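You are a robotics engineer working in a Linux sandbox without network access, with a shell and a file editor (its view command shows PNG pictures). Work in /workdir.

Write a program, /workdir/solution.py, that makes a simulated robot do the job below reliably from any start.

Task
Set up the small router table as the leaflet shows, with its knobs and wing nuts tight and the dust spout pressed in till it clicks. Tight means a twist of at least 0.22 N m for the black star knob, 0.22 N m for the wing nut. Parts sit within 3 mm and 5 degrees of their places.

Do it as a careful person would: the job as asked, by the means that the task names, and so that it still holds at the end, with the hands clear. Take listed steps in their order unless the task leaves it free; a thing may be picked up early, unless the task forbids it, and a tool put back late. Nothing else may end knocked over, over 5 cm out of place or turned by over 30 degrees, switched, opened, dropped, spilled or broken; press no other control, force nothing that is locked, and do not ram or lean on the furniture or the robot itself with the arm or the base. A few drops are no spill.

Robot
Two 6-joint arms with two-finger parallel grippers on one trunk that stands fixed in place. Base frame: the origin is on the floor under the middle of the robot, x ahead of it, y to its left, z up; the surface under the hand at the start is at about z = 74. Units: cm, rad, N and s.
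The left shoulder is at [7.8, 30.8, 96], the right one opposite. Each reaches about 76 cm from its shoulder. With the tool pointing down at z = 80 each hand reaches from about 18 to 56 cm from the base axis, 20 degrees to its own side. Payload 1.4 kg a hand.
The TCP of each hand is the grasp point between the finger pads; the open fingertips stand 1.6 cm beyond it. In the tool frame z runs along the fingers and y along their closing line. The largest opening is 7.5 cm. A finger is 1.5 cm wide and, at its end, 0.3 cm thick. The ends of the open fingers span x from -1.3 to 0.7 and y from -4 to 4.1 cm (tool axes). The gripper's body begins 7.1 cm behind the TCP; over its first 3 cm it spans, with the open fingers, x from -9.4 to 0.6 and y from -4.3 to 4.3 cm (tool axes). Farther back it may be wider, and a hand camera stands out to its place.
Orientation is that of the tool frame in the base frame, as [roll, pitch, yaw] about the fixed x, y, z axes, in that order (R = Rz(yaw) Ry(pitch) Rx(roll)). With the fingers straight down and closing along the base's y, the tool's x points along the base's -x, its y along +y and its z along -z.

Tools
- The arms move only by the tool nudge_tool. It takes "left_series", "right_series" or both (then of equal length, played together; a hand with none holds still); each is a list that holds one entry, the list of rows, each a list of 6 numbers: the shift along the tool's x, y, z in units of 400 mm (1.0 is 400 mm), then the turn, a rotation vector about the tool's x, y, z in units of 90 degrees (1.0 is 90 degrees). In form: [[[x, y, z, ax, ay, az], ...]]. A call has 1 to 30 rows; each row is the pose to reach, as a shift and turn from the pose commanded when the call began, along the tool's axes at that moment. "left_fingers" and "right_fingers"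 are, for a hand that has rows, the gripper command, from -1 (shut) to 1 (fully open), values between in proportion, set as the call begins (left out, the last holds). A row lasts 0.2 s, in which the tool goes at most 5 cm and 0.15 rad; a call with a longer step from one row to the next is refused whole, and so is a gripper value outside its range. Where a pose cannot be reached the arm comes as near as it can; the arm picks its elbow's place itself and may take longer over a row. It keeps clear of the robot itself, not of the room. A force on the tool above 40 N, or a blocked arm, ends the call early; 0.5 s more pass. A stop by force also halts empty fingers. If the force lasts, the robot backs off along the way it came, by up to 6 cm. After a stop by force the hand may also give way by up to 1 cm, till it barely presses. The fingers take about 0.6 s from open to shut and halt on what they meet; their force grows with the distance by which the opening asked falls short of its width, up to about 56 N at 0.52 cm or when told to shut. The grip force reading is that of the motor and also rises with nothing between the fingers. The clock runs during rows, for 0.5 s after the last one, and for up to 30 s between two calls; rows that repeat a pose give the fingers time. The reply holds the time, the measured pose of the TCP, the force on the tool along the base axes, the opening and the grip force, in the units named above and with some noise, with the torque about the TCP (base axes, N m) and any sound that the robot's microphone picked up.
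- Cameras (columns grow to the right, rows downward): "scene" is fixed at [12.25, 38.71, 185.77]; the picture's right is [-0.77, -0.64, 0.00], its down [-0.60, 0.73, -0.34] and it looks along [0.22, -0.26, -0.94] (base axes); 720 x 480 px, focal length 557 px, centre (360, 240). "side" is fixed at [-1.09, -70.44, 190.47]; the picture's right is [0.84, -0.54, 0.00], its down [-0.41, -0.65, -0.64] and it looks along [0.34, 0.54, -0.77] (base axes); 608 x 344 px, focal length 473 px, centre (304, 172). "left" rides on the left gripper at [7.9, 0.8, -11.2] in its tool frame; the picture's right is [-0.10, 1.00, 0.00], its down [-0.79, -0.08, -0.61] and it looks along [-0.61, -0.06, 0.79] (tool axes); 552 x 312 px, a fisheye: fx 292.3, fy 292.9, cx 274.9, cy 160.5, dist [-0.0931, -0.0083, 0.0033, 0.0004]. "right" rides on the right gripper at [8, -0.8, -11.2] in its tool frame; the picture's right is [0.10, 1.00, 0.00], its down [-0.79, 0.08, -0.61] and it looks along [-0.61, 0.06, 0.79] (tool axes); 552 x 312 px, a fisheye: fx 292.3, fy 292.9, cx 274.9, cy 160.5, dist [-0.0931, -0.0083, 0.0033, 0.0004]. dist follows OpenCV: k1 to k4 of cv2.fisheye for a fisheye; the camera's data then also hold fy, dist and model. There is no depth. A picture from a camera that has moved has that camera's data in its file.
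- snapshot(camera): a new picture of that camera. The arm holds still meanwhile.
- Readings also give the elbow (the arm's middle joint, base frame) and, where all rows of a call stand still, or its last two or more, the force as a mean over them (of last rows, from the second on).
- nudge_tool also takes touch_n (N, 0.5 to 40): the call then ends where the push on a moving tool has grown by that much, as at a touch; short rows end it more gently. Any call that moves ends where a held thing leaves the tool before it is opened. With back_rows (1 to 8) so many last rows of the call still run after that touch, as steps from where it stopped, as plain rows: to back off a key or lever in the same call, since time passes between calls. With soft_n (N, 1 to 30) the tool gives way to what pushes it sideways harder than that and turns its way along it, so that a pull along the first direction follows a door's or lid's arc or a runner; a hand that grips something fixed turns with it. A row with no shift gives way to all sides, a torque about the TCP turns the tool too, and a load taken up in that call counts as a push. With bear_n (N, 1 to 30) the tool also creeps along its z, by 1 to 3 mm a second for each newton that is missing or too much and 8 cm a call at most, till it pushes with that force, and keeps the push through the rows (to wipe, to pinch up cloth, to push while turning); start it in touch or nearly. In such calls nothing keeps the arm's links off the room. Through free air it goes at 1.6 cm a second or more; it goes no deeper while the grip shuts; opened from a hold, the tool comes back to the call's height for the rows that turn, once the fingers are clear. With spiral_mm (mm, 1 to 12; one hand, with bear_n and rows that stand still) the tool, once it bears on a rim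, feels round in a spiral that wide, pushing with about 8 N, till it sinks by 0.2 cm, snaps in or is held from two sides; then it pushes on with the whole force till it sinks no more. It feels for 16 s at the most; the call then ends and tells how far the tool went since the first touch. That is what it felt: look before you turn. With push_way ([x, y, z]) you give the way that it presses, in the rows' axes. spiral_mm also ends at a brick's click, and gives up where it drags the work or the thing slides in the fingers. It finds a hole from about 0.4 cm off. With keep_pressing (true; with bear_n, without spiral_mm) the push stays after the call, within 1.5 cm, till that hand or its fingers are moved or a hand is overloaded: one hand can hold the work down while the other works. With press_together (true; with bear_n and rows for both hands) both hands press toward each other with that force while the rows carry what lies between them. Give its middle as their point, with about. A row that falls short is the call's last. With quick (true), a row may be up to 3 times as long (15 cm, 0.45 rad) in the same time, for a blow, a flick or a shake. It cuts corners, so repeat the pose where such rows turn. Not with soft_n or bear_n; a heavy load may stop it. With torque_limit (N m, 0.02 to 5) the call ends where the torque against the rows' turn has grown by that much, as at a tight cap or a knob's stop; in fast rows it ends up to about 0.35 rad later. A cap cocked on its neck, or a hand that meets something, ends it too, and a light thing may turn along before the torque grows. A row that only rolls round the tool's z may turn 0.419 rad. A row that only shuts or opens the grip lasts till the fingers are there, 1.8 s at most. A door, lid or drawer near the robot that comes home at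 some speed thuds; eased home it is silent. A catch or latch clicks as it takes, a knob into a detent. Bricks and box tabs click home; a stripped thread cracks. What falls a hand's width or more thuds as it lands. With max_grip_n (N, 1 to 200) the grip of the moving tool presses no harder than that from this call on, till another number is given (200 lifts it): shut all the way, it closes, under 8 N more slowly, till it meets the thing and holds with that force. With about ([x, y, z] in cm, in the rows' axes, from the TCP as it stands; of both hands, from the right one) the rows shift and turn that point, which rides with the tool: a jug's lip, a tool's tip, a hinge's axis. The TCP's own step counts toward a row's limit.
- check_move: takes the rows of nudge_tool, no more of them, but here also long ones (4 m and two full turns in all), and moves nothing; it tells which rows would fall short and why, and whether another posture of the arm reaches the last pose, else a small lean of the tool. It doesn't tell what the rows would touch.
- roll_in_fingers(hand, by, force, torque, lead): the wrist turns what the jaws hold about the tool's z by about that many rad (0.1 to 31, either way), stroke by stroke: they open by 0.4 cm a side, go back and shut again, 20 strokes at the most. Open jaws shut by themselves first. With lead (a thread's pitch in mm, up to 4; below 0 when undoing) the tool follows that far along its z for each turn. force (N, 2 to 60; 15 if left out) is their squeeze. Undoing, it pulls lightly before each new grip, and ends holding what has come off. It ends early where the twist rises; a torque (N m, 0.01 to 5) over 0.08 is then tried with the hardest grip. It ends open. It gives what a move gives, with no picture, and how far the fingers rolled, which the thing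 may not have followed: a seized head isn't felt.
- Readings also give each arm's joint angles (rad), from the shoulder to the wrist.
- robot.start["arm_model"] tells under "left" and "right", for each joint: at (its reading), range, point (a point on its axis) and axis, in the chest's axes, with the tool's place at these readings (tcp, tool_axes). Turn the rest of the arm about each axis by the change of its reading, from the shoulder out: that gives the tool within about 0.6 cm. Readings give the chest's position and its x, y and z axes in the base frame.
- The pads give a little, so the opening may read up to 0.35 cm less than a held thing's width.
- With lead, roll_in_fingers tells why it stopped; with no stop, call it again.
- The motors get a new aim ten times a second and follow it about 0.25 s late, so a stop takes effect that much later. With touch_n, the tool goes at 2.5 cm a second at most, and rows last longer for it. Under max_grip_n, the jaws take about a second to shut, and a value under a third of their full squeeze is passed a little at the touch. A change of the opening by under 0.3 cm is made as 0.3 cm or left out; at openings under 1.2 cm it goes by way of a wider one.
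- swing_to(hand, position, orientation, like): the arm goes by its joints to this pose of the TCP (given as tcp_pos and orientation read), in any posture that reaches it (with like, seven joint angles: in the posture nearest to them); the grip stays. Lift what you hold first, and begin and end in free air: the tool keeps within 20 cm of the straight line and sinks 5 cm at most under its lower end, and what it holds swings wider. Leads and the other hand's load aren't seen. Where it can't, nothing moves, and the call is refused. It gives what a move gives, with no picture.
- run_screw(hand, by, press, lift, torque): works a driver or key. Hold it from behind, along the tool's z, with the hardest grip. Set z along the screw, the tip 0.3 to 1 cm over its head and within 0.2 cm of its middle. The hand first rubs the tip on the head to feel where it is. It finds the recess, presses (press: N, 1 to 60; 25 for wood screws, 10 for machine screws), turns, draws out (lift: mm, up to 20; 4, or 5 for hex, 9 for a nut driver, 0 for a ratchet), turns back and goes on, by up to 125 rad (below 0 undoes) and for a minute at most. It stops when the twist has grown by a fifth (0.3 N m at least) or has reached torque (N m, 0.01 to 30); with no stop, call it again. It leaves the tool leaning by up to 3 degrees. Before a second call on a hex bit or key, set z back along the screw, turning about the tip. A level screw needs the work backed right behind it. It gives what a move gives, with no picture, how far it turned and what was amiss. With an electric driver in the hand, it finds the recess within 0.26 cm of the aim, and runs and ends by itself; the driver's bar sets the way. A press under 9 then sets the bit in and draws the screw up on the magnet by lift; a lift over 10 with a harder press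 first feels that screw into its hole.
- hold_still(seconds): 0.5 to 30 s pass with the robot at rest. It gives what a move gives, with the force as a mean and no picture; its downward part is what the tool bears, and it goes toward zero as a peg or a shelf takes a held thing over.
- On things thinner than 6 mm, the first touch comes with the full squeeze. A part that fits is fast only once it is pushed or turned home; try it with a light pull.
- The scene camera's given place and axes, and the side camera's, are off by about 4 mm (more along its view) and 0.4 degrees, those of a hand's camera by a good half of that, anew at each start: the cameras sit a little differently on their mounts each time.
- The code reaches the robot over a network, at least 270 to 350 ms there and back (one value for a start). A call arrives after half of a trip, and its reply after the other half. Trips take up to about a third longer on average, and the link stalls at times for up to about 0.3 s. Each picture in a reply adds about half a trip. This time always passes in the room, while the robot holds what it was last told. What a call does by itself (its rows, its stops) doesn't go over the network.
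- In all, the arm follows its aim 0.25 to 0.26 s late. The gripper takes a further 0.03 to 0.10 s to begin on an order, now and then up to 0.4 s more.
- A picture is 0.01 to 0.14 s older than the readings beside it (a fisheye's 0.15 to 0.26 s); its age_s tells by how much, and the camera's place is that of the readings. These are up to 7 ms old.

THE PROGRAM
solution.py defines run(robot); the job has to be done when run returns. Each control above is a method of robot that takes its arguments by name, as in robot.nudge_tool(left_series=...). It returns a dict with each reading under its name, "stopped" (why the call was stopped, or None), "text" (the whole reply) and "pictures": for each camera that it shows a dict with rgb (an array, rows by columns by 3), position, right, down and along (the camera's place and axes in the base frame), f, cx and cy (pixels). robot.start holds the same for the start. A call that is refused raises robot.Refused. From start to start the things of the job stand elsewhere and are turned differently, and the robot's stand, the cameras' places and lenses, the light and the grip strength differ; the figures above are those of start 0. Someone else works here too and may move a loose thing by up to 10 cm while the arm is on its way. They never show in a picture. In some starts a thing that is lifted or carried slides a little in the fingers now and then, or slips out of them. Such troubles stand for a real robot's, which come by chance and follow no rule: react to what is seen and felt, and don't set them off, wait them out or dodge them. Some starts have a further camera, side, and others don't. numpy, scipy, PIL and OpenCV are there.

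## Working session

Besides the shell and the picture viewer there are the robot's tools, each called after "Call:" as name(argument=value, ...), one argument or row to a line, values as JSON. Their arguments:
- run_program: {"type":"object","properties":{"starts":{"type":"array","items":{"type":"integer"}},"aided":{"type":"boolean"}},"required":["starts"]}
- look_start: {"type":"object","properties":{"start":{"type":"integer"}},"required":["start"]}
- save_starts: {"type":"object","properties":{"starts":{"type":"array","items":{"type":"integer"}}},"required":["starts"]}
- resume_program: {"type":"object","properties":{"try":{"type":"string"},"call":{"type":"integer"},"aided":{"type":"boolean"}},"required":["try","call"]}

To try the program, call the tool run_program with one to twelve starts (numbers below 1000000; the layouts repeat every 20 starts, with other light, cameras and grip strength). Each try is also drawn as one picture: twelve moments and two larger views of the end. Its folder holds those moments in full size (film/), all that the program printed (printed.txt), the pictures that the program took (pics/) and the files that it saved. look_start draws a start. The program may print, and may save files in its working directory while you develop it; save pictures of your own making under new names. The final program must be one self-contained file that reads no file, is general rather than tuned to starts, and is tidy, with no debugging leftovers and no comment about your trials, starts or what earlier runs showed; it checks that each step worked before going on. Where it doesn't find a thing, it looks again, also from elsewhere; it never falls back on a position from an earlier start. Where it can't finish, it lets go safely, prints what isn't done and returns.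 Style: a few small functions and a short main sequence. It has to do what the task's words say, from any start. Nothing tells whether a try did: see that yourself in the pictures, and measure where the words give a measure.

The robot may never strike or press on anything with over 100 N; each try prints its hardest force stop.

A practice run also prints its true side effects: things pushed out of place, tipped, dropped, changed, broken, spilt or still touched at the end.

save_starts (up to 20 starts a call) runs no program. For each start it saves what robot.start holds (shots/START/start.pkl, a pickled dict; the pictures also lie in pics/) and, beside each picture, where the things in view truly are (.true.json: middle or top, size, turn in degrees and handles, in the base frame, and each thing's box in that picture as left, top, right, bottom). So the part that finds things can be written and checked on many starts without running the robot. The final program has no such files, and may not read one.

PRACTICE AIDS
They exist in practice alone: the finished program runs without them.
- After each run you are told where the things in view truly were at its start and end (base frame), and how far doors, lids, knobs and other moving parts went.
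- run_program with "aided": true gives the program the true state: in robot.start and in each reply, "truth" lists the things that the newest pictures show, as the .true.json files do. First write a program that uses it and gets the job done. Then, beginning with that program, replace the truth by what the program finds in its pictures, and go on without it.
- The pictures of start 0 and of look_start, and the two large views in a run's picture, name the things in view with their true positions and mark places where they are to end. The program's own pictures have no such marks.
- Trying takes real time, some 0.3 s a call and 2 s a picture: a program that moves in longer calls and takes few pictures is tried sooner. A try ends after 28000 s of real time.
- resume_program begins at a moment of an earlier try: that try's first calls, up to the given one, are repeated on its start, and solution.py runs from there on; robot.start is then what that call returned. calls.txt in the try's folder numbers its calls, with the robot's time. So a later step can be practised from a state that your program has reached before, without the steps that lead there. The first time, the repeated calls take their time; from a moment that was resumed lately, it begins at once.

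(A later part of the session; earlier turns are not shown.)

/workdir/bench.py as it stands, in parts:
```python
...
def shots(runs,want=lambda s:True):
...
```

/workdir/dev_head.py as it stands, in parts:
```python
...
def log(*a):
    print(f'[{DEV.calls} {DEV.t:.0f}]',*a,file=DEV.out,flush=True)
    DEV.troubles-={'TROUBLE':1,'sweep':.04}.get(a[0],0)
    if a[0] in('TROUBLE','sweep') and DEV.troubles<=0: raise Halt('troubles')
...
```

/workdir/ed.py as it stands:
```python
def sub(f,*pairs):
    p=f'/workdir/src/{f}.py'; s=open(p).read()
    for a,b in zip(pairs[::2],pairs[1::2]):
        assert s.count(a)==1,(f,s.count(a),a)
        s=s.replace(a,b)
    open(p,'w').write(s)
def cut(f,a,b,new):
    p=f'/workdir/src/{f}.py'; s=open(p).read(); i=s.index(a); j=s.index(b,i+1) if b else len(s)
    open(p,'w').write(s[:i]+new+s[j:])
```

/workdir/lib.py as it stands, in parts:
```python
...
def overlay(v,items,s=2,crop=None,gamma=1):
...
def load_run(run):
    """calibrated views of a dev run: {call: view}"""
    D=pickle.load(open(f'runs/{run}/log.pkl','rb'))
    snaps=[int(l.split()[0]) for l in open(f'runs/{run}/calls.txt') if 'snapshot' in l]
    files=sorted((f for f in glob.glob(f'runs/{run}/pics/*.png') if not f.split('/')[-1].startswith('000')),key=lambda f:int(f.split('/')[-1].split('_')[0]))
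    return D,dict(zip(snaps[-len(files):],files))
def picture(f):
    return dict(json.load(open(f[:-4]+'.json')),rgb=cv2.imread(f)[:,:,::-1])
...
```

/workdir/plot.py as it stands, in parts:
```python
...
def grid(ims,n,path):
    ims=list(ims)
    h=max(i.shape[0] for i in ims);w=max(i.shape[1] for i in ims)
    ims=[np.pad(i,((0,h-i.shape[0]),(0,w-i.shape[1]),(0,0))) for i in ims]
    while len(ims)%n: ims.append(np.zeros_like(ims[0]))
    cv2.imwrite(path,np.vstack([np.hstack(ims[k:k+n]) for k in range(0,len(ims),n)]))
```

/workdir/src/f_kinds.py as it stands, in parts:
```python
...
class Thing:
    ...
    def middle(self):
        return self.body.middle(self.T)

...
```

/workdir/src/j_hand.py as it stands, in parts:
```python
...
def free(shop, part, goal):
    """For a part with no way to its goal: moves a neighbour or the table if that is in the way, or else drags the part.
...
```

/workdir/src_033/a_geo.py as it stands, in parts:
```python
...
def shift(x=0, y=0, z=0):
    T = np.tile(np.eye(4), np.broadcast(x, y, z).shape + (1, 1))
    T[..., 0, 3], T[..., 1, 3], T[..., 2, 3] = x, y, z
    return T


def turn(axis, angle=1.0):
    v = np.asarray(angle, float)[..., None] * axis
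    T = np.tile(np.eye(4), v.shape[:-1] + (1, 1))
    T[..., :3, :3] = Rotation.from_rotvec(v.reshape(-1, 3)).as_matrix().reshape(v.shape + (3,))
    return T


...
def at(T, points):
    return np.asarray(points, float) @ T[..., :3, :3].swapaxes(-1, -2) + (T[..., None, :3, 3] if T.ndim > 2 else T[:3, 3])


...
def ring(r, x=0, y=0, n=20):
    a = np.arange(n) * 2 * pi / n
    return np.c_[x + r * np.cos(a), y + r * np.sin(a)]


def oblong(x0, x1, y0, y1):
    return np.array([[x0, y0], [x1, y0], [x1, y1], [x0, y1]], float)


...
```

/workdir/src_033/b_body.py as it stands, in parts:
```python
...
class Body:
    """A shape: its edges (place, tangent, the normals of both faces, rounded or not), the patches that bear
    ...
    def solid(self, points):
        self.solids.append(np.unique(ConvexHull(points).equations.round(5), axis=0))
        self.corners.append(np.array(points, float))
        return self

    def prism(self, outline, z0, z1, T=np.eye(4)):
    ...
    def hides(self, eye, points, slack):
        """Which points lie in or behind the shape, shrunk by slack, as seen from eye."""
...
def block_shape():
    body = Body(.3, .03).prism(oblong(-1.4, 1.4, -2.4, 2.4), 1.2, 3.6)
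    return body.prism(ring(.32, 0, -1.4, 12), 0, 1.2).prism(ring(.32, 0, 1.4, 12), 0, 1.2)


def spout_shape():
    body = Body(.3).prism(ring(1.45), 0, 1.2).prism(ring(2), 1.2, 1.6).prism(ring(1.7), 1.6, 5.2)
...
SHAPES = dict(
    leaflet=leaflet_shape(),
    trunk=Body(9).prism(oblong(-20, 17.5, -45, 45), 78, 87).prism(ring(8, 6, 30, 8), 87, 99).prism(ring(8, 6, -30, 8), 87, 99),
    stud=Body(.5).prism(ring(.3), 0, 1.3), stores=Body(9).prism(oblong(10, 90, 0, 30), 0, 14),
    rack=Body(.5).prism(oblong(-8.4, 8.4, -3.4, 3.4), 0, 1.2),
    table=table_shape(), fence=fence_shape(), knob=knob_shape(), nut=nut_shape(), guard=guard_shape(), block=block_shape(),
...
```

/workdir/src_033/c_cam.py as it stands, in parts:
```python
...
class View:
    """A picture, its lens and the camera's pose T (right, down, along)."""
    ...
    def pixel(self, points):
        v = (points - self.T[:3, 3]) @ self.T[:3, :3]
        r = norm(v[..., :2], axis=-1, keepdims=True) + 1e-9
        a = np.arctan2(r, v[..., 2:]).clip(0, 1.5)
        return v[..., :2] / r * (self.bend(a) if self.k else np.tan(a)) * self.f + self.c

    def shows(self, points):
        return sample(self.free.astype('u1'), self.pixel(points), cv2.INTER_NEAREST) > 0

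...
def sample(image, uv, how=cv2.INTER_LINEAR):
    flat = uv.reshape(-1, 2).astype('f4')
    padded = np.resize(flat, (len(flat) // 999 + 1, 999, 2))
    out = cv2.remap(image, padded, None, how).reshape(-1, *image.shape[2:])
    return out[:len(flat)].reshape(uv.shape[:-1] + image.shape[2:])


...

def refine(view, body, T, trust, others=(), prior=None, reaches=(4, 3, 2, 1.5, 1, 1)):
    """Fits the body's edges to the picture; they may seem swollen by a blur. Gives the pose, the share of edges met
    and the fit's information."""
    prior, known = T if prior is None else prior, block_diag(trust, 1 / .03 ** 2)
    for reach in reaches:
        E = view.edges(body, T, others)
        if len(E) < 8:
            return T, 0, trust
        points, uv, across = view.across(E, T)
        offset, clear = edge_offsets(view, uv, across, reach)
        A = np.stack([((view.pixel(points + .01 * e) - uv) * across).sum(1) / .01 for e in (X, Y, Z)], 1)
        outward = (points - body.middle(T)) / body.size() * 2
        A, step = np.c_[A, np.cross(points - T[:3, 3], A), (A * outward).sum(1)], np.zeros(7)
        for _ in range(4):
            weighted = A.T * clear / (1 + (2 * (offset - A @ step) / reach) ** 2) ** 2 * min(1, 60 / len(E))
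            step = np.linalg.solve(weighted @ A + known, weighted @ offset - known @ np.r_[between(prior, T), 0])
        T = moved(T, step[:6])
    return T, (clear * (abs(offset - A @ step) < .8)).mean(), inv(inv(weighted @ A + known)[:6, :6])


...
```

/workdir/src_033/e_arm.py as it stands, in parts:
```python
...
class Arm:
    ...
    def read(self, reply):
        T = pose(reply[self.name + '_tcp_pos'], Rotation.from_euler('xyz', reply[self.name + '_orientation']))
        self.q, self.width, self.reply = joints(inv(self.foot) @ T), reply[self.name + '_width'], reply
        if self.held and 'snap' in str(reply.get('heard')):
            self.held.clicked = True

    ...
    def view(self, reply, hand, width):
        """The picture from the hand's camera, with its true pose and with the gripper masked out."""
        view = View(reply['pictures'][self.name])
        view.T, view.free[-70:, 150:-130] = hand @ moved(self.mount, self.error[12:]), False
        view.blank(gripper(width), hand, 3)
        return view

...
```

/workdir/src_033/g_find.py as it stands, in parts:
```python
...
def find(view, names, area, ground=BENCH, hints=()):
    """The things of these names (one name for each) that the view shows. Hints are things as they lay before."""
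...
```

View /workdir/view/sv.png

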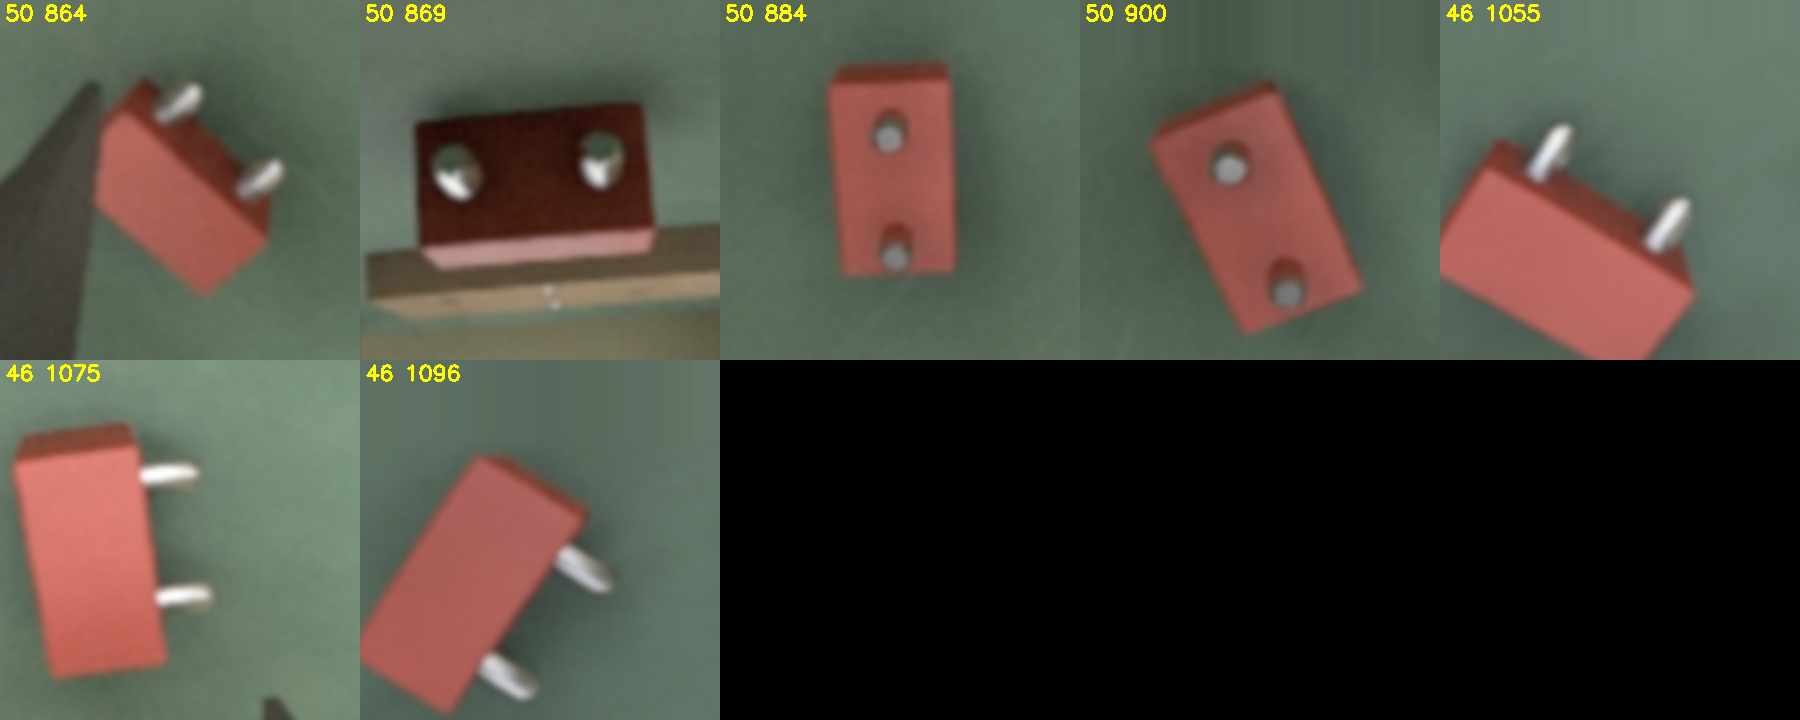

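```bash
cd /workdir; grep -n "block" runs/034_start50/log.txt | cut -c1-220 | head -40; grep -n "block" runs/034_start46/log.txt | cut -c1-220 | head -40; cat bench.py | head -30
```

```text
12:[5 12]    noted block [ 37.75 -21.46  75.79] 0.76 [0.82 0.88] [-0.53 -0.56 -0.05] tilt 0.1/0 yaw 53.6/-126.0
1103:[845 2256] examine block [ 37.75 -21.46  75.79]
1108:[848 2271]    noted block [ 37.25 -21.47  75.85] 0.91 [0.91 1.  ] [-5.55 -0.73  0.54] tilt 0.2/0 yaw 54.8/-126.0
1109:[848 2271] plan block [ 37.25 -21.47] 338 cost 3.8 right first 0.0 to [37.5 -4. ] 0.0 lean 10.0 10.0
1112:[850 2277] part block share 0.97 moved [ 0.16  0.09 -1.45 -0.1   0.17  0.25] truth [-5.34 -0.61 -0.92] tilt 0.4/0 yaw 55.1/-126.0
1115:[852 2279] part block share 0.84 moved [ 1.13 -0.08 -0.94 -0.17  0.02  0.68] truth [-4.07 -0.63 -1.66] tilt 0.2/0 yaw 55.8/-126.0
1118:[854 2283] grip block 2.75 F [0.4, 1.3, 4.5] M [-0.02, -0.01, -0.04] w 2.75 lag [ -6.  24.  13. -28.  17.  -8.]
1120:[856 2285] held block share 0.64 moved [-1.2   0.32 -0.18 -0.09 -0.05  0.17] truth [-3.47 -0.35 -1.94] tilt 0.2/3 yaw 55.9/-125.0 w 2.73
1123:[858 2292] held block share 0.79 moved [ 0.67 -0.08  0.57  0.02  1.12 -0.14] truth [-2.83  0.15 -0.83] tilt 1.3/2 yaw -179.7/-1.0 w 2.73
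1127:[862 2301] examine block [37.4  -3.95 75.8 ]
1130:[864 2305]    noted block [42.43 -4.2  75.4 ] 0.57 [0.67 0.78] [ 8.26 -1.03  0.02] tilt 90.1/90 yaw -75.9/-1.0
1131:[864 2305] plan block [42.43 -4.2 ] 338 cost 7.1 left first 2.4 to [37.5  1. ] 0.9 lean 49.0 41.0
1136:[869 2328] part block share 0.98 moved [ 1.88 -0.58  0.31  0.01 -0.33  0.02] truth [10.14 -1.61  0.22] tilt 90.4/90 yaw -35.4/-1.0
1139:[871 2330] part block share 0.96 moved [ 1.56  1.72  0.66 -0.15 -0.4  -0.2 ] truth [11.69  0.16  0.71] tilt 90.4/90 yaw -20.2/-1.0
1142:[873 2335] grip block 4.71 F [-2.2, 1.5, 1.7] M [0.02, 0.01, 0.08] w 4.71 lag [  6.  38. -33. -18.  15.  12.]
1144:[875 2336] held block share 1.0 moved [ 0.14  0.2   0.17  0.05 -0.26 -0.01] truth [10.25 -2.54  0.97] tilt 90.1/90 yaw -67.8/118.0 w 4.71
1147:[878 2346] held block share 1.0 moved [ 0.03 -0.09  0.03 -0.03 -0.05  0.02] truth [ -3.33  -0.49 -12.35] tilt 0.4/179 yaw 45.0/45.0 w 4.71
1151:[882 2353] examine block [37.37  1.04 75.8 ]
1154:[884 2360]    noted block [37.28  0.83 75.79] 0.59 [0.69 0.79] [-2.24  0.29 -0.11] tilt 179.9/180 yaw -135.6/44.0
1155:[884 2360] plan block NONE [37.28  0.83 75.79] take [0. 0.] goal 0.8129317429704949 338
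1156:[884 2360] plan block NONE [37.28  0.83 75.79] take [0. 0.] goal 2.090165466736994e-05 338
1157:[884 2360] drag block left [0.99 2.4  0.  ] hold None cost 0.1 0.0 [] lean 0.0
1158:[884 2360] drag block right [-0.51  2.55  0.  ] hold None cost 0.1 0.0 [] lean 0.0
1161:[886 2364] part block share 0.71 moved [-0.22 -1.87  0.04 -0.11  0.06  0.07] truth [-2.48 -1.61 -0.06] tilt 179.8/180 yaw -135.5/44.0
1169:[890 2375] examine block [38.25  3.04 75.79]
1172:[892 2380]    noted block [38.93  3.32 75.78] 0.74 [0.87 0.79] [-1.71  0.24 -0.24] tilt 179.8/180 yaw -137.8/42.0
1174:[892 2380] plan block NONE [38.93  3.32 75.78] take [0. 0.] goal 0.812931742970512 338
1175:[892 2380] plan block NONE [38.93  3.32 75.78] take [0. 0.] goal 2.090165466736994e-05 338
1176:[892 2380] drag block left [2.6 0.  0. ] hold None cost 0.1 0.0 [] lean 0.0
1177:[892 2380] drag block right [-1.84 -1.84  0.  ] hold None cost 0.1 0.1 [] lean 14.0
1180:[894 2386] part block share 0.76 moved [-0.82 -1.86  0.07 -0.21  0.17 -0.08] truth [-2.59 -1.68 -0.18] tilt 179.8/180 yaw -137.9/42.0
1188:[898 2397] examine block [41.44  3.13 75.78]
1191:[900 2402]    noted block [41.28  4.57 75.8 ] 0.73 [0.78 0.92] None
1193:[900 2402] plan block [41.28  4.57] 338 cost 2.3 left first 0.0 to goal 0.8 lean 16.0 15.0
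1196:[902 2408] part block share 0.57 moved [ 0.97 -1.57 -6.33 -1.13 -2.42 -0.35] truth None
1199:[904 2411] part block share 0.84 moved [ 2.56 -3.23 -5.79 -0.34 -1.17  1.42] truth None
1202:[906 2416] grip block 2.71 F [-2.6, 3.1, 1.7] M [-0.01, 0.08, -0.02] w 2.71 lag [ -8.  31. -19. -22. -19. -18.]
1204:[908 2418] held block share 0.71 moved [-1.95  0.24 -0.51  0.1  -3.05  0.09] truth [  0.08   0.18 -10.68] tilt 2.7/179 yaw 47.9/48.0 w 2.71
1211:[911 2427] held block share 0.84 moved [ 1.5   0.    0.47 -0.07  3.61 -0.02] truth [ -3.18   1.09 -12.21] tilt 4.2/177 yaw 84.7/85.0 w 2.71
1215:[913 2429] held block share 0.82 moved [ 0.07  0.02 -0.04 -0.03  0.03  0.03] truth [ -3.19   2.   -11.76] tilt 0.5/180 yaw 84.4/84.0 w 2.71
10:[6 15]    noted block [ 65.86 -20.54  75.47] 0.81 [0.83 0.96] [ 14.55 -16.41   0.71] tilt 46.1/46 yaw 142.0/-38.0
90:[47 147]    noted block [ 65.85 -20.53  75.48] 0.81 [0.83 0.96] [ 14.55 -16.29   0.75] tilt 46.1/46 yaw 141.9/-38.0
1374:[1034 2525] examine block [ 65.85 -20.53  75.48]
1379:[1039 2546]    noted block [ 64.87 -20.02  75.42] 0.71 [0.83 0.79] [  4.68 -11.21   0.2 ] tilt 46.8/46 yaw -38.1/-38.0
1381:[1039 2546] plan block [ 64.87 -20.02] 318 cost 11.5 right first 1.5 to [37.31 -8.34] 0.1 lean 41.0 2.0
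1384:[1041 2552] part block share 0.66 moved [ 0.27  0.05 -0.82 -0.03  0.06  0.41] truth [  5.02 -11.08  -0.63] tilt 46.8/46 yaw -37.7/-38.0
1387:[1043 2554] part block share 0.55 moved [ 0.64 -2.25 -0.19  0.09  0.2  -0.78] truth [  5.97 -13.48  -0.62] tilt 46.1/46 yaw -38.4/-38.0
1390:[1045 2559] grip block 4.69 F [-4.0, 0.0, 1.4] M [-0.04, -0.04, -0.02] w 4.69 lag [ -6.  28. -14.  16. -19. -12.]
1392:[1047 2560] held block share 0.6 moved [-0.9   0.48  0.04  0.06 -0.25 -0.13] truth [  7.52 -10.06   0.56] tilt 45.6/47 yaw -38.2/-39.0 w 4.69
1395:[1049 2567] held block share 0.58 moved [ 0.09 -0.16 -0.17 -0.11 -0.16  0.18] truth [  5.71 -13.15  -0.11] tilt 89.8/91 yaw -70.9/79.0 w 4.69
1399:[1053 2574] examine block [ 37.9 -10.   75.4]
1402:[1055 2577]    noted block [ 38.28 -11.01  75.4 ] 0.63 [0.8  0.69] [  8.82 -24.13  -0.02] tilt 90.2/90 yaw -122.3/-67.0
1403:[1055 2577] plan block [ 38.28 -11.01] 318 cost 10.0 left first 0.1 to [41.19 40.84] 0.1 lean 13.0 13.0
1408:[1060 2600] part block share 0.82 moved [ 0.33 -1.56 -0.36 -0.45 -0.26 -0.09] truth [  9.18 -25.68  -0.54] tilt 90.7/90 yaw -82.8/-67.0
1411:[1062 2603] part block share 0.89 moved [ 0.25  0.87 -0.17 -0.62 -0.14 -0.04] truth [  9.44 -24.81  -0.9 ] tilt 90.6/90 yaw -76.9/-67.0
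1414:[1064 2607] grip block 4.71 F [-3.4, 5.2, 1.2] M [0.05, 0.01, 0.04] w 4.71 lag [  2.  23.  -7. -28.  21.  17.]
1416:[1066 2609] held block share 0.94 moved [-1.22  0.05 -0.24  0.22 -1.84 -0.28] truth [ 11.8  -24.    -3.32] tilt 91.7/90 yaw -67.6/-97.0 w 4.71
1419:[1069 2619] held block share 0.92 moved [ 0.05 -0.03 -0.02 -0.02 -0.09  0.04] truth [  8.4  -21.81  -0.55] tilt 90.0/92 yaw -151.5/133.0 w 4.71
1423:[1073 2626] examine block [40.52 42.55 75.4 ]
1426:[1075 2632]    noted block [40.06 43.57 75.35] 0.61 [0.75 0.74] [  3.56 -12.29  -0.51] tilt 90.0/90 yaw -142.1/-68.0
1427:[1075 2632] plan block [40.06 43.57] 318 cost 10.0 left first 0.1 to [39.66 -9.31] 0.1 lean 8.0 8.0
1430:[1077 2640] part block share 0.64 moved [ 0.87 -0.26  0.35 -0.48 -0.2  -0.12] truth [  4.39 -12.57   0.01] tilt 89.4/90 yaw -77.2/-68.0
1433:[1079 2642] part block share 0.63 moved [-0.63  0.2  -0.47 -0.36 -0.19  0.  ] truth [  3.77 -12.37  -0.33] tilt 89.6/90 yaw -62.5/-68.0
1436:[1081 2647] grip block 4.69 F [0.2, 1.4, 5.2] M [-0.08, 0.2, -0.04] w 4.69 lag [ -7.  24.   7. -15.  14.  -8.]
1438:[1083 2649] held block share 0.54 moved [ 0.2   0.17  0.7   0.01 -1.3   0.02] truth [  3.72 -11.25   0.86] tilt 88.6/90 yaw -58.3/22.0 w 4.69
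1441:[1086 2660] held block share 0.41 moved [ 0.26 -0.22 -0.34  0.07  0.62 -0.16] truth [  5.97 -11.82  -1.55] tilt 90.4/91 yaw 71.9/41.0 w 4.69
1445:[1090 2668] examine block [ 37.96 -10.23  75.4 ]
1450:[1096 2692]    noted block [ 37.45 -10.17  75.46] 0.65 [0.74 0.83] [  0.47 -12.71   0.65] tilt 4.0/90 yaw 22.0/-158.0
1451:[1096 2692] plan block [ 37.45 -10.17] 318 cost 5.2 left first 0.0 to goal 3.7 lean 12.0 15.0
1456:[1101 2715] part block share 0.64 moved [ 0.75  0.36 -0.1  -1.85 -0.91 -0.03] truth [  0.94 -11.76   0.58] tilt 1.9/90 yaw 22.0/-158.0
1459:[1103 2718] part block share 0.61 moved [ 2.24  2.85 -0.04  1.32 -0.34  0.31] truth [ 3.07 -9.37  0.62] tilt 1.4/90 yaw 22.3/-158.0
1462:[1105 2722] grip block 2.29 F [-3.2, 3.6, 1.4] M [0.09, 0.0, -0.03] w 2.29 lag [  9.  22.  -9. -29.  20.  -9.]
1464:[1107 2723] held block share 0.59 moved [-2.16  2.12  5.22  0.69 -3.91  0.35] truth [  3.43 -12.25  -3.09] tilt 3.8/90 yaw 22.0/97.0 w 2.29
1471:[1111 2734] held block share 0.65 moved [-1.95 -0.26  0.84 -0.04  1.92 -0.05] truth [ 11.36 -16.2   -2.39] tilt 1.6/90 yaw 106.4/-170.0 w 2.29
1475:[1113 2736] held block share 0.58 moved [ 0.88  0.31 -1.14  0.03  0.27  0.08] truth [  9.99 -17.7   -1.03] tilt 0.5/91 yaw 106.5/172.0 w 2.29
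1479:[1117 2742] peck block 0 [ 0.39  1.52  6.38 -0.71 -0.37  2.9 ] F [4.3, -2.4, 0.6] M [0.01, 0.06, -0.04] w 2.29 lag [  6. -38.   4. -18.  -1.   1.] TRUE [-0.22  2.34 10.  ] tilt 91 yaw 71.0 [10. 17. 12. 26. 19. 19.  
1497:[1130 2762] check block 1.0 [ 6.28 -2.62  2.74  0.29  0.45  2.32] TRUE [3.78 0.34 8.  ] tilt 90 yaw -155.0
1502:[1133 2771] check block 0.75 [ 6.6  -6.17  1.74  1.39  0.69  2.75] TRUE [3.78 0.34 8.  ] tilt 90 yaw -155.0
1507:[1136 2782] check block 0.64 [ 8.35 -5.79  1.27 -0.11 -0.49  2.73] TRUE [3.78 0.34 8.  ] tilt 90 yaw -155.0
1510:[1137 2789] TROUBLE the block does not sit in its place
exec(open('lib.py').read())
import time,os
def shots(runs,want=lambda s:True):
    for run in runs:
        D,files=load_run(run)
        for s in D['shots']:
            if s['T'] is not None and s['call'] in files and want(s):
                v=View(picture(files[s['call']])); v.T=s['cam']; v.free=np.unpackbits(s['free'])[:v.free.size].reshape(v.free.shape)>0
                b=SHAPES[s['name']]
                if s.get('body'): b=Body(1); b.__dict__.update(s['body'])
                s['run']=run; s['D']=D
                yield s,v,b
RUNS=[d.split('/')[1] for d in sorted(glob.glob('runs/02[3-9]_*')) if os.path.exists(d+'/log.pkl') and not d.startswith('runs/024')]
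```

```bash
cd /workdir; cp -r src src_034; cat > /tmp/e.py <<'E'
from ed import *
sub('b_body','''    body = Body(.3, .03).prism(oblong(-1.4, 1.4, -2.4, 2.4), 1.2, 3.6)
    return body.prism(ring(.32, 0, -1.4, 12), 0, 1.2).prism(ring(.32, 0, 1.4, 12), 0, 1.2)
''','''    body = Body(.3, .03).prism(oblong(-1.4, 1.4, -2.4, 2.4), 1.2, 3.6)
    body.prism(ring(.32, 0, -1.4, 12), 0, 1.2).prism(ring(.32, 0, 1.4, 12), 0, 1.2)
    del body.patches[1:]  # the pins are bare metal
    return body
''')
sub('c_cam','''def refine(view''','''def pins_shown(view, T):
    """How clearly the view shows two pins on each long side of the stop block, beginning with its underside."""
    sides = T @ shift(z=2.4) @ turn(Y, np.arange(4) * pi / 2)
    points = at(sides, [(0, y + dy, -z) for y in (-1.4, 1.4) for z in (1.7, 2, 2.3) for dy in (-.65, 0, .65)]).reshape(4, 2, 3, 3, 3)
    colours = np.log(sample(view.rgb, view.pixel(points)) + 25)
    contrast = norm(np.diff(colours, axis=3), axis=4).min(3) * view.shows(points).all(3)
    box = Body(1).solid(SHAPES['block'].corners[0])
    hidden = box.hides(at(inv(T), view.T[:3, 3]), at(inv(T), points[:, :, :, 1].reshape(-1, 3)), 0)
    return (contrast * ~hidden.reshape(4, 2, 3)).max(2).min(1)


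def refine(view''')
E
PYTHONPATH=. python3 /tmp/e.py
cat > t64.py <<'E'
exec(open('bench.py').read())
RUNS=[d.split('/')[1] for d in sorted(glob.glob('runs/0[23]*_*')) if os.path.exists(d+'/log.pkl') and d>='runs/025']
for s,v,b in shots(RUNS,lambda s:s['name']=='block'):
    tr=s['truth'].get('block')
    print(s['run'],s['call'],s['tag'],pins_shown(v,s['T']),'tilt',np.degrees(np.arccos(s['T'][2,2].clip(-1,1))).round(),tr and tr[0]['tilt'])
E
time python3 t64.py > /tmp/o.txt; wc -l /tmp/o.txt; awk '{print}' /tmp/o.txt | grep "034_start46\|034_start50"; grep -v "034_start46\|034_start50" /tmp/o.txt | tr -d '[]' | awk '{m=$5; if($6>m)m=$6; if($7>m)m=$7; if(m>0.15)print}'
```

```text
147 /tmp/o.txt
025_start1 281 held 0.   0.   0.23 0.   tilt 3.0 2
025_start1 310 held 0.   0.21 0.   0.   tilt 0.0 0
025_start4 154 held 0.   0.   0.19 0.   tilt 2.0 0
025_start4 156 held 0.   0.   0.17 0.   tilt 0.0 3
025_start4 173 held 0.   0.   0.19 0.   tilt 3.0 0
025_start4 176 held 0.   0.   0.22 0.   tilt 2.0 3
025_start4 178 held 0.   0.   0.17 0.   tilt 0.0 0
025_start7 68 held 0.   0.   0.21 0.   tilt 1.0 2
028_start0 905 held 0.   0.   0.21 0.   tilt 1.0 0
028_start0 924 held 0.   0.   0.16 0.   tilt 1.0 0
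028_start13 934 held 0.  0.  0.2 0.  tilt 0.0 1
028_start2 910 part 0.   0.05 0.19 0.09 tilt 1.0 0
028_start2 918 held 0.   0.   0.23 0.   tilt 0.0 1
028_start2 920 held 0.   0.   0.22 0.   tilt 0.0 1
031_start28 976 held 0.   0.   0.26 0.   tilt 0.0 2
031_start29 774 held 0.   0.   0.16 0.   tilt 1.0 0
031_start32 1000 held 0.  0.  0.3 0.  tilt 1.0 0
031_start35 978 held 0.   0.   0.17 0.   tilt 1.0 1
031_start38 1014 held 0.   0.   0.36 0.   tilt 2.0 0
031_start38 1020 held 0.   0.   0.16 0.   tilt 0.0 1
032_start21 275 held 0.   0.   0.17 0.   tilt 0.0 1Traceback (most recent call last):
  File "/workdir/t64.py", line 3, in <module>
    for s,v,b in shots(RUNS,lambda s:s['name']=='block'):
                 ~~~~~^^^^^^^^^^^^^^^^^^^^^^^^^^^^^^^^^^
  File "<string>", line 5, in shots
  File "<string>", line 33, in load_run
FileNotFoundError: [Errno 2] No such file or directory: 'runs/032_start22/calls.txt'

real	0m3.248s
user	0m2.493s
sys	0m0.487s
```

```bash
cd /workdir; cat > t64.py <<'E'
exec(open('bench.py').read())
RUNS=[d.split('/')[1] for d in sorted(glob.glob('runs/0[23]*_*')) if os.path.exists(d+'/log.pkl') and os.path.exists(d+'/calls.txt') and d>='runs/025']
for s,v,b in shots(RUNS,lambda s:s['name']=='block'):
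    tr=s['truth'].get('block')
    print(s['run'],s['call'],s['tag'],pins_shown(v,s['T']),'tilt',np.degrees(np.arccos(s['T'][2,2].clip(-1,1))).round(),tr and tr[0]['tilt'])
E
time python3 t64.py > /tmp/o.txt; wc -l /tmp/o.txt; grep "034_start46\|034_start50" /tmp/o.txt; echo; grep -v "034_start46\|034_start50" /tmp/o.txt | tr -d '[]' | awk '{m=$5; if($6>m)m=$6; if($7>m)m=$7; if(m>0.25)print}'; echo; grep -v "034_start46\|034_start50" /tmp/o.txt | tr -d '[]' | awk '{if($9>20)print}' | head -20; df -h . | tail -1
```

```text
262 /tmp/o.txt
034_start46 1041 part [1.36 0.04 0.03 0.  ] tilt 47.0 46
034_start46 1043 part [0.4  0.04 0.01 0.  ] tilt 46.0 46
034_start46 1047 held [2.19 0.   0.01 0.  ] tilt 46.0 47
034_start46 1049 held [1.91 0.   0.03 0.  ] tilt 90.0 91
034_start46 1060 part [0.   0.05 2.22 0.  ] tilt 91.0 90
034_start46 1062 part [0.   0.03 1.82 0.  ] tilt 91.0 90
034_start46 1066 held [0.   0.   1.41 0.  ] tilt 92.0 90
034_start46 1069 held [0.   0.   1.53 0.  ] tilt 90.0 92
034_start46 1077 part [2.1  0.02 0.   0.  ] tilt 89.0 90
034_start46 1079 part [1.89 0.03 0.   0.  ] tilt 90.0 90
034_start46 1083 held [1.67 0.   0.   0.  ] tilt 89.0 90
034_start46 1086 held [2. 0. 0. 0.] tilt 90.0 91
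034_start46 1101 part [0.   0.03 0.06 1.19] tilt 2.0 90
034_start46 1103 part [0.   0.07 0.08 1.32] tilt 1.0 90
034_start46 1107 held [0.   0.   0.16 0.  ] tilt 4.0 90
034_start46 1111 held [0.   0.   0.13 0.  ] tilt 2.0 90
034_start46 1113 held [0.   0.   0.13 0.  ] tilt 1.0 91
034_start46 1130 check [0.   0.05 0.03 0.19] tilt 0.0 90
034_start46 1133 check [0.   0.13 0.03 0.89] tilt 2.0 90
034_start46 1136 check [0.   0.02 0.03 0.52] tilt 1.0 90
034_start46 1146 left [0.   0.04 0.05 0.06] tilt 1.0 90
034_start46 1148 part [0.   0.   0.05 0.24] tilt 1.0 90
034_start46 1150 part [0.   0.38 0.07 0.11] tilt 2.0 90
034_start46 1154 held [0.   0.   0.08 0.  ] tilt 0.0 90
034_start46 1157 held [0.   0.   0.12 0.  ] tilt 16.0 91
034_start46 1159 held [0.   0.   0.15 0.  ] tilt 1.0 90
034_start46 1177 held [0.   0.   0.12 0.  ] tilt 5.0 91
034_start46 1196 left [0.   0.09 0.03 0.13] tilt 1.0 90
034_start46 1199 part [0.   0.06 0.07 0.11] tilt 1.0 90
034_start46 1201 part [0.   0.06 0.17 0.2 ] tilt 0.0 90
034_start46 1216 check [0.   0.05 0.04 0.  ] tilt 0.0 90
034_start50 850 part [0.   0.07 0.05 0.03] tilt 0.0 0
034_start50 852 part [0.   0.03 0.04 0.01] tilt 0.0 0
034_start50 856 held [0.   0.   0.07 0.  ] tilt 0.0 3
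034_start50 858 held [0.   0.   0.13 0.  ] tilt 1.0 2
034_start50 869 part [0.   0.02 1.63 0.02] tilt 90.0 90
034_start50 871 part [0.   0.03 1.44 0.03] tilt 90.0 90
034_start50 875 held [0.   0.02 0.   0.01] tilt 90.0 90
034_start50 878 held [0.   0.05 0.   0.02] tilt 0.0 179
034_start50 886 part [1.33 0.03 0.   0.04] tilt 180.0 180
034_start50 894 part [0.2  0.05 0.   0.  ] tilt 180.0 180
034_start50 902 part [0.   0.03 1.67 0.02] tilt 3.0 None
034_start50 904 part [0.   0.02 1.8  0.05] tilt 1.0 None
034_start50 908 held [0.  0.  1.7 0. ] tilt 3.0 179
034_start50 911 held [0.   0.   0.57 0.  ] tilt 4.0 177
034_start50 913 held [0.   0.   0.46 0.  ] tilt 0.0 180
034_start50 922 check [0.   0.06 0.41 0.02] tilt 1.0 180

031_start28 976 held 0.   0.   0.26 0.   tilt 0.0 2
031_start32 1000 held 0.  0.  0.3 0.  tilt 1.0 0
031_start38 1014 held 0.   0.   0.36 0.   tilt 2.0 0
034_start45 936 part 0.01 0.04 0.39 0.   tilt 90.0 90
034_start45 967 part 0.   0.04 2.27 0.   tilt 90.0 90
034_start45 969 part 0.   0.07 1.85 0.   tilt 91.0 90
034_start45 973 held 0.   0.   1.36 0.   tilt 92.0 90
034_start45 975 held 0.   0.   1.71 0.   tilt 90.0 92

031_start24 890 part 1.43 0.01 0.14 0.   tilt 90.0 90
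031_start24 892 part 1.54 0.03 0.13 0.   tilt 91.0 90
031_start24 896 held 1.42 0.   0.   0.   tilt 90.0 90
031_start32 951 part 0.06 0.03 0.   0.   tilt 88.0 90
031_start32 953 part 0.05 0.03 0.   0.   tilt 90.0 90
031_start32 957 held 0.04 0.   0.   0.   tilt 89.0 90
031_start32 959 held 0.07 0.   0.   0.   tilt 90.0 89
031_start32 970 part 1.48 0.01 0.08 0.   tilt 90.0 90
031_start32 973 part 1.45 0.01 0.1  0.   tilt 90.0 90
031_start32 977 held 1.55 0.   0.   0.   tilt 86.0 90
034_start45 936 part 0.01 0.04 0.39 0.   tilt 90.0 90
034_start45 946 part 0.   0.06 0.05 0.05 tilt 92.0 90
034_start45 948 part 0.   0.06 0.04 0.06 tilt 90.0 90
034_start45 952 held 0.   0.   0.   0.03 tilt 92.0 90
034_start45 955 held 0.   0.   0.   0.05 tilt 87.0 87
034_start45 967 part 0.   0.04 2.27 0.   tilt 90.0 90
034_start45 969 part 0.   0.07 1.85 0.   tilt 91.0 90
034_start45 973 held 0.   0.   1.36 0.   tilt 92.0 90
034_start45 975 held 0.   0.   1.71 0.   tilt 90.0 92
034_start45 990 part 0.   0.02 0.02 0.   tilt 90.0 90
/dev/vda        252G  5.7G   76G   7% /
real	0m4.969s
user	0m4.172s
sys	0m0.682s
```

```bash
cd /workdir; cat > /tmp/e.py <<'E'
from ed import *
cut('c_cam','def pins_shown','def refine(view','''def pins_agree(view, T):
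    """Less than 1 if the view shows the stop block's pins on another side than this pose has them, or lacks them there."""
    box, sides = Body(1).solid(SHAPES['block'].corners[0]), shift(z=2.4) @ turn(Y, np.arange(4) * pi / 2)
    points = at(sides, [(0, y + beside, -z) for y in (-1.4, 1.4) for z in (1.7, 2, 2.3) for beside in (-.65, 0, .65)]).reshape(-1, 3)
    seen = (view.shows(at(T, points)) & ~box.hides(at(inv(T), view.T[:3, 3]), points, 0)).reshape(4, 2, 3, 3).all(3)
    colours = np.log(sample(view.rgb, view.pixel(at(T, points))) + 25).reshape(4, 2, 3, 3, 3)
    contrast = (norm(np.diff(colours, axis=3), axis=4).min(3) * seen).max(2).min(1)
    signs = np.interp(contrast, [.08, .2, .4, .9], [-.6, 0, 0, 1]) * (seen.sum(2).min(1) > (contrast < .2))
    return .3 ** (signs.max() - signs[0])


''')
sub('c_cam','''    return T, (clear * (abs(offset - A @ step) < .8)).mean(), inv(inv(weighted @ A + known)[:6, :6])
''','''    share = (clear * (abs(offset - A @ step) < .8)).mean() * (pins_agree(view, T) if body is SHAPES['block'] and view.k else 1)
    return T, share, inv(inv(weighted @ A + known)[:6, :6])
''')
E
PYTHONPATH=. python3 /tmp/e.py
cat > t65.py <<'E'
"""close-up notes that hold a block: what find gives now"""
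exec(open('bench.py').read())
from multiprocessing import Pool
RUNS=[d.split('/')[1] for d in sorted(glob.glob('runs/0[23]*_*')) if os.path.exists(d+'/log.pkl') and os.path.exists(d+'/calls.txt') and d>='runs/025']
def one(run):
    out=[]; D,files=load_run(run)
    calls=[int(l[1:].split()[0]) for l in open(f'runs/{run}/log.txt') if 'noted block' in l]
    for s in D['shots']:
        if s['tag']=='note' and s['call'] in calls and s['call'] in files and s['truth'].get('block'):
            v=View(picture(files[s['call']]))
            if not v.k: continue
            v.T=s['cam']; v.free=np.unpackbits(s['free'])[:v.free.size].reshape(v.free.shape)>0
            t=s['truth']['block'][0]; F=find(v,['block'],ring(9,*t['centre'][:2]))
            for k in F: out.append((f"{run} {s['call']} score {k.score:.2f} {np.array(k.dev)} tilt {np.degrees(np.arccos(k.T[2,2].clip(-1,1))):.0f}/{t['tilt']} pins {pins_agree(v,k.T):.2f}",t['tilt'],overlay(v,[(k.body,k.T)],2,(k.middle(),60),.7)))
            if not F: out.append((f"{run} {s['call']} NONE {t['tilt']}",0,None))
    return out
R=sum(Pool(12).map(one,RUNS),[])
for r in R: print(r[0])
ims=[]
for r in R:
    if r[1]>20 and r[2] is not None: cv2.putText(r[2],r[0][:17],(3,14),0,.5,(0,255,255),1); ims.append(r[2])
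grid(ims,8,'view/sv.png')
E
nproc; time OMP_NUM_THREADS=1 python3 t65.py
```

```text
2
025_start0 111 score 0.61 [0.64 0.94] tilt 0/0 pins 1.00
025_start1 243 score 0.91 [0.91 1.  ] tilt 0/0 pins 1.00
025_start1 296 score 0.91 [0.91 1.  ] tilt 0/0 pins 1.00
025_start18 191 score 0.71 [0.73 0.96] tilt 1/0 pins 1.00
025_start18 197 score 0.69 [0.71 0.96] tilt 1/0 pins 1.00
025_start18 199 score 0.84 [0.87 0.95] tilt 0/0 pins 1.00
025_start4 116 score 0.87 [0.9  0.96] tilt 0/0 pins 1.00
025_start4 146 score 0.83 [0.84 0.97] tilt 1/0 pins 1.00
025_start4 165 score 0.85 [0.89 0.94] tilt 0/0 pins 1.00
025_start7 35 score 0.89 [0.91 0.96] tilt 0/0 pins 1.00
025_start7 55 score 0.82 [0.9  0.87] tilt 0/0 pins 1.00
027_start2 53 score 0.61 [0.7 0.8] tilt 3/0 pins 1.00
027_start2 62 score 0.67 [0.88 0.66] tilt 2/0 pins 1.00
027_start2 67 score 0.73 [0.77 0.93] tilt 1/0 pins 1.00
027_start2 134 score 0.60 [0.74 0.73] tilt 1/0 pins 1.00
028_start0 110 score 0.75 [0.75 1.  ] tilt 0/0 pins 1.00
028_start0 160 score 0.56 [0.58 0.93] tilt 1/0 pins 1.00
028_start0 210 score 0.62 [0.65 0.95] tilt 0/0 pins 1.00
028_start0 323 score 0.63 [0.65 0.97] tilt 1/0 pins 1.00
028_start0 531 score 0.74 [0.77 0.96] tilt 0/0 pins 1.00
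028_start0 673 score 0.83 [0.83 1.  ] tilt 1/0 pins 1.00
028_start0 694 score 0.79 [0.8  0.99] tilt 0/0 pins 1.00
028_start0 729 score 0.53 [0.57 0.89] tilt 0/0 pins 1.00
028_start0 897 score 0.88 [0.88 1.  ] tilt 0/0 pins 1.00
028_start0 913 score 0.81 [0.81 0.99] tilt 0/0 pins 1.00
028_start10 829 score 0.87 [0.88 0.97] tilt 0/0 pins 1.00
028_start10 846 score 0.80 [0.88 0.87] tilt 1/0 pins 1.00
028_start13 111 score 0.60 [0.65 0.89] tilt 0/0 pins 1.00
028_start13 211 score 0.64 [0.65 0.97] tilt 0/0 pins 1.00
028_start13 592 score 0.64 [0.66 0.95] tilt 0/0 pins 1.00
028_start13 611 score 0.66 [0.67 0.97] tilt 1/0 pins 1.00
028_start13 923 score 0.77 [0.78 0.97] tilt 0/0 pins 1.00
028_start13 941 score 0.86 [0.86 1.  ] tilt 0/0 pins 1.00
028_start13 1132 score 0.86 [0.88 0.98] tilt 0/0 pins 1.00
028_start17 201 score 0.59 [0.61 0.94] tilt 0/0 pins 1.00
028_start17 210 score 0.65 [0.7 0.9] tilt 0/0 pins 1.00
028_start17 213 score 0.73 [0.78 0.9 ] tilt 0/0 pins 1.00
028_start17 283 score 0.59 [0.61 0.94] tilt 1/0 pins 1.00
028_start17 292 score 0.65 [0.7  0.91] tilt 0/0 pins 1.00
028_start17 295 score 0.73 [0.78 0.9 ] tilt 0/0 pins 1.00
028_start19 175 score 0.73 [0.78 0.91] tilt 1/0 pins 1.00
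028_start19 177 score 0.79 [0.8  0.98] tilt 1/0 pins 1.00
028_start19 183 score 0.57 [0.64 0.84] tilt 1/0 pins 1.00
028_start19 254 score 0.73 [0.78 0.91] tilt 0/0 pins 1.00
028_start19 256 score 0.80 [0.82 0.97] tilt 1/0 pins 1.00
028_start19 262 score 0.56 [0.64 0.82] tilt 1/0 pins 1.00
028_start19 333 score 0.73 [0.77 0.92] tilt 1/0 pins 1.00
028_start19 335 score 0.79 [0.82 0.96] tilt 1/0 pins 1.00
028_start19 341 score 0.54 [0.62 0.82] tilt 0/0 pins 1.00
028_start19 412 score 0.72 [0.77 0.91] tilt 1/0 pins 1.00
028_start19 414 score 0.79 [0.83 0.94] tilt 0/0 pins 1.00
028_start2 871 score 0.77 [0.78 0.98] tilt 1/0 pins 1.00
028_start2 903 score 0.83 [0.85 0.97] tilt 0/0 pins 1.00
028_start7 804 score 0.92 [0.93 0.99] tilt 0/0 pins 1.00
028_start7 821 score 0.86 [0.88 0.97] tilt 1/0 pins 1.00
030_start13 60 score 0.65 [0.65 1.  ] tilt 1/0 pins 1.00
030_start14 108 score 0.62 [0.68 0.87] tilt 1/0 pins 1.00
030_start14 143 score 0.73 [0.73 1.  ] tilt 1/0 pins 1.00
030_start17 36 score 0.61 [0.65 0.9 ] tilt 0/0 pins 1.00
030_start17 54 score 0.84 [0.84 0.99] tilt 0/0 pins 1.00
030_start5 81 score 0.48 [0.59 0.75] tilt 89/90 pins 1.00
030_start5 89 score 0.74 [0.81 0.87] tilt 90/90 pins 1.00
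031_start21 119 score 0.73 [0.76 0.95] tilt 1/0 pins 1.00
031_start21 154 score 0.62 [0.68 0.87] tilt 0/0 pins 1.00
031_start21 536 score 0.84 [0.85 0.97] tilt 0/0 pins 1.00
031_start21 554 score 0.75 [0.81 0.9 ] tilt 1/0 pins 1.00
031_start21 703 score 0.75 [0.81 0.9 ] tilt 1/0 pins 1.00
031_start21 1202 score 0.75 [0.82 0.88] tilt 1/0 pins 1.00
031_start24 703 score 0.61 [0.72 0.78] tilt 90/90 pins 1.00
031_start24 888 score 0.65 [0.76 0.79] tilt 90/90 pins 1.00
031_start24 906 score 0.86 [0.88 0.96] tilt 0/0 pins 1.00
031_start25 677 score 0.53 [0.69 0.67] tilt 90/90 pins 1.00
031_start25 688 score 0.39 [0.52 0.64] tilt 90/90 pins 1.00
031_start28 407 score 0.70 [0.7 1. ] tilt 46/0 pins 1.00
031_start28 964 score 0.84 [0.85 0.97] tilt 0/0 pins 1.00
031_start28 982 score 0.76 [0.83 0.88] tilt 0/0 pins 1.00
031_start29 731 score 0.66 [0.66 0.99] tilt 0/0 pins 1.00
031_start29 763 score 0.80 [0.83 0.94] tilt 1/0 pins 1.00
031_start32 662 score 0.61 [0.66 0.89] tilt 0/0 pins 1.00
031_start32 771 score 0.30 [0.52 0.4 ] tilt 46/90 pins 1.00
031_start32 917 score 0.55 [0.62 0.84] tilt 90/90 pins 1.00
031_start32 948 score 0.49 [0.65 0.65] tilt 90/90 pins 1.00
031_start32 965 score 0.57 [0.62 0.89] tilt 90/90 pins 1.00
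031_start32 989 score 0.87 [0.88 0.97] tilt 1/0 pins 1.00
031_start34 180 score 0.62 [0.67 0.89] tilt 0/0 pins 1.00
031_start35 949 score 0.81 [0.88 0.88] tilt 1/0 pins 1.00
031_start35 966 score 0.92 [0.92 1.  ] tilt 0/0 pins 1.00
031_start38 986 score 0.67 [0.73 0.87] tilt 0/0 pins 1.00
031_start38 1002 score 0.91 [0.91 1.  ] tilt 0/0 pins 1.00
032_start21 258 score 0.91 [0.91 1.  ] tilt 0/0 pins 1.00
032_start27 35 score 0.81 [0.84 0.96] tilt 0/0 pins 1.00
032_start27 55 score 0.86 [0.88 0.98] tilt 0/0 pins 1.00
033_start32 280 score 0.81 [0.82 0.99] tilt 0/0 pins 1.00
033_start32 300 score 0.90 [0.9 1. ] tilt 0/0 pins 1.00
033_start33 321 score 0.64 [0.64 1.  ] tilt 0/0 pins 1.00
034_start41 536 score 0.82 [0.82 0.99] tilt 0/0 pins 1.00
034_start41 554 score 0.76 [0.82 0.9 ] tilt 1/0 pins 1.00
034_start41 678 score 0.82 [0.83 0.99] tilt 1/0 pins 1.00
034_start41 696 score 0.74 [0.81 0.87] tilt 1/0 pins 1.00
034_start41 836 score 0.90 [0.9 1. ] tilt 0/0 pins 1.00
034_start42 67 score 0.83 [0.83 1.  ] tilt 0/0 pins 1.00
034_start42 83 score 0.80 [0.8 1. ] tilt 0/0 pins 1.00
034_start42 94 score 0.81 [0.81 1.  ] tilt 0/0 pins 1.00
034_start42 110 score 0.81 [0.81 1.  ] tilt 0/0 pins 1.00
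034_start45 43 score 0.49 [0.7  0.56] tilt 44/90 pins 1.00
034_start45 49 score 0.38 [0.5  0.67] tilt 90/90 pins 1.00
034_start45 51 score 0.44 [0.58 0.65] tilt 90/90 pins 1.00
034_start45 744 score 0.47 [0.65 0.61] tilt 49/90 pins 1.00
034_start45 934 score 0.48 [0.62 0.68] tilt 90/90 pins 1.00
034_start45 942 score 0.57 [0.63 0.85] tilt 89/90 pins 1.00
034_start45 962 score 0.54 [0.73 0.64] tilt 90/90 pins 1.00
034_start45 984 score 0.63 [0.84 0.65] tilt 90/90 pins 1.00
034_start45 1008 score 0.70 [0.83 0.78] tilt 90/90 pins 1.00
034_start45 1029 score 0.91 [0.91 1.  ] tilt 0/0 pins 1.00
034_start46 1039 score 0.74 [0.86 0.8 ] tilt 47/46 pins 1.00
034_start46 1055 score 0.55 [0.76 0.61] tilt 90/90 pins 1.00
034_start46 1075 score 0.64 [0.78 0.74] tilt 90/90 pins 1.00
034_start46 1096 score 0.65 [0.8  0.73] tilt 90/90 pins 1.00
034_start50 848 score 0.90 [0.9 1. ] tilt 0/0 pins 1.00
034_start50 864 score 0.49 [0.65 0.66] tilt 90/90 pins 1.00
034_start50 884 score 0.54 [0.63 0.8 ] tilt 180/180 pins 1.00
034_start50 892 score 0.67 [0.79 0.78] tilt 1/180 pins 1.00
034_start51 59 score 0.75 [0.76 0.97] tilt 0/0 pins 1.00
034_start51 227 score 0.61 [0.65 0.9 ] tilt 0/0 pins 1.00
034_start51 230 score 0.56 [0.64 0.83] tilt 1/0 pins 1.00
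034_start51 316 score 0.63 [0.66 0.92] tilt 1/0 pins 1.00
034_start53 134 score 0.61 [0.62 0.98] tilt 1/0 pins 1.00
034_start53 322 score 0.58 [0.62 0.91] tilt 0/0 pins 1.00
034_start53 588 score 0.60 [0.62 0.94] tilt 1/0 pins 1.00
034_start53 730 score 0.60 [0.62 0.94] tilt 1/0 pins 1.00
034_start53 887 score 0.79 [0.81 0.97] tilt 0/0 pins 1.00
034_start54 181 score 0.63 [0.69 0.89] tilt 0/0 pins 1.00
034_start54 449 score 0.59 [0.63 0.91] tilt 1/0 pins 1.00
034_start54 532 score 0.68 [0.74 0.89] tilt 1/0 pins 1.00
034_start54 552 score 0.60 [0.65 0.88] tilt 1/0 pins 1.00
034_start54 586 score 0.55 [0.59 0.91] tilt 1/0 pins 1.00
034_start54 603 score 0.59 [0.64 0.89] tilt 1/0 pins 1.00
034_start54 621 score 0.73 [0.73 1.  ] tilt 0/0 pins 1.00
034_start54 744 score 0.56 [0.6 0.9] tilt 1/0 pins 1.00
034_start54 872 score 0.63 [0.66 0.94] tilt 0/0 pins 1.00
034_start54 906 score 0.79 [0.82 0.95] tilt 0/0 pins 1.00
034_start57 167 score 0.40 [0.66 0.43] tilt 46/0 pins 1.00
034_start57 178 score 0.70 [0.78 0.85] tilt 0/0 pins 1.00
034_start57 269 score 0.39 [0.66 0.41] tilt 46/0 pins 1.00
034_start57 280 score 0.69 [0.79 0.81] tilt 0/0 pins 1.00
034_start57 367 score 0.39 [0.65 0.43] tilt 46/0 pins 1.00
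034_start57 378 score 0.73 [0.79 0.89] tilt 0/0 pins 1.00
034_start59 941 score 0.88 [0.89 1.  ] tilt 0/0 pins 1.00
034_start59 958 score 0.77 [0.86 0.86] tilt 1/0 pins 1.00
real	0m40.635s
user	1m15.664s
sys	0m2.088s
```

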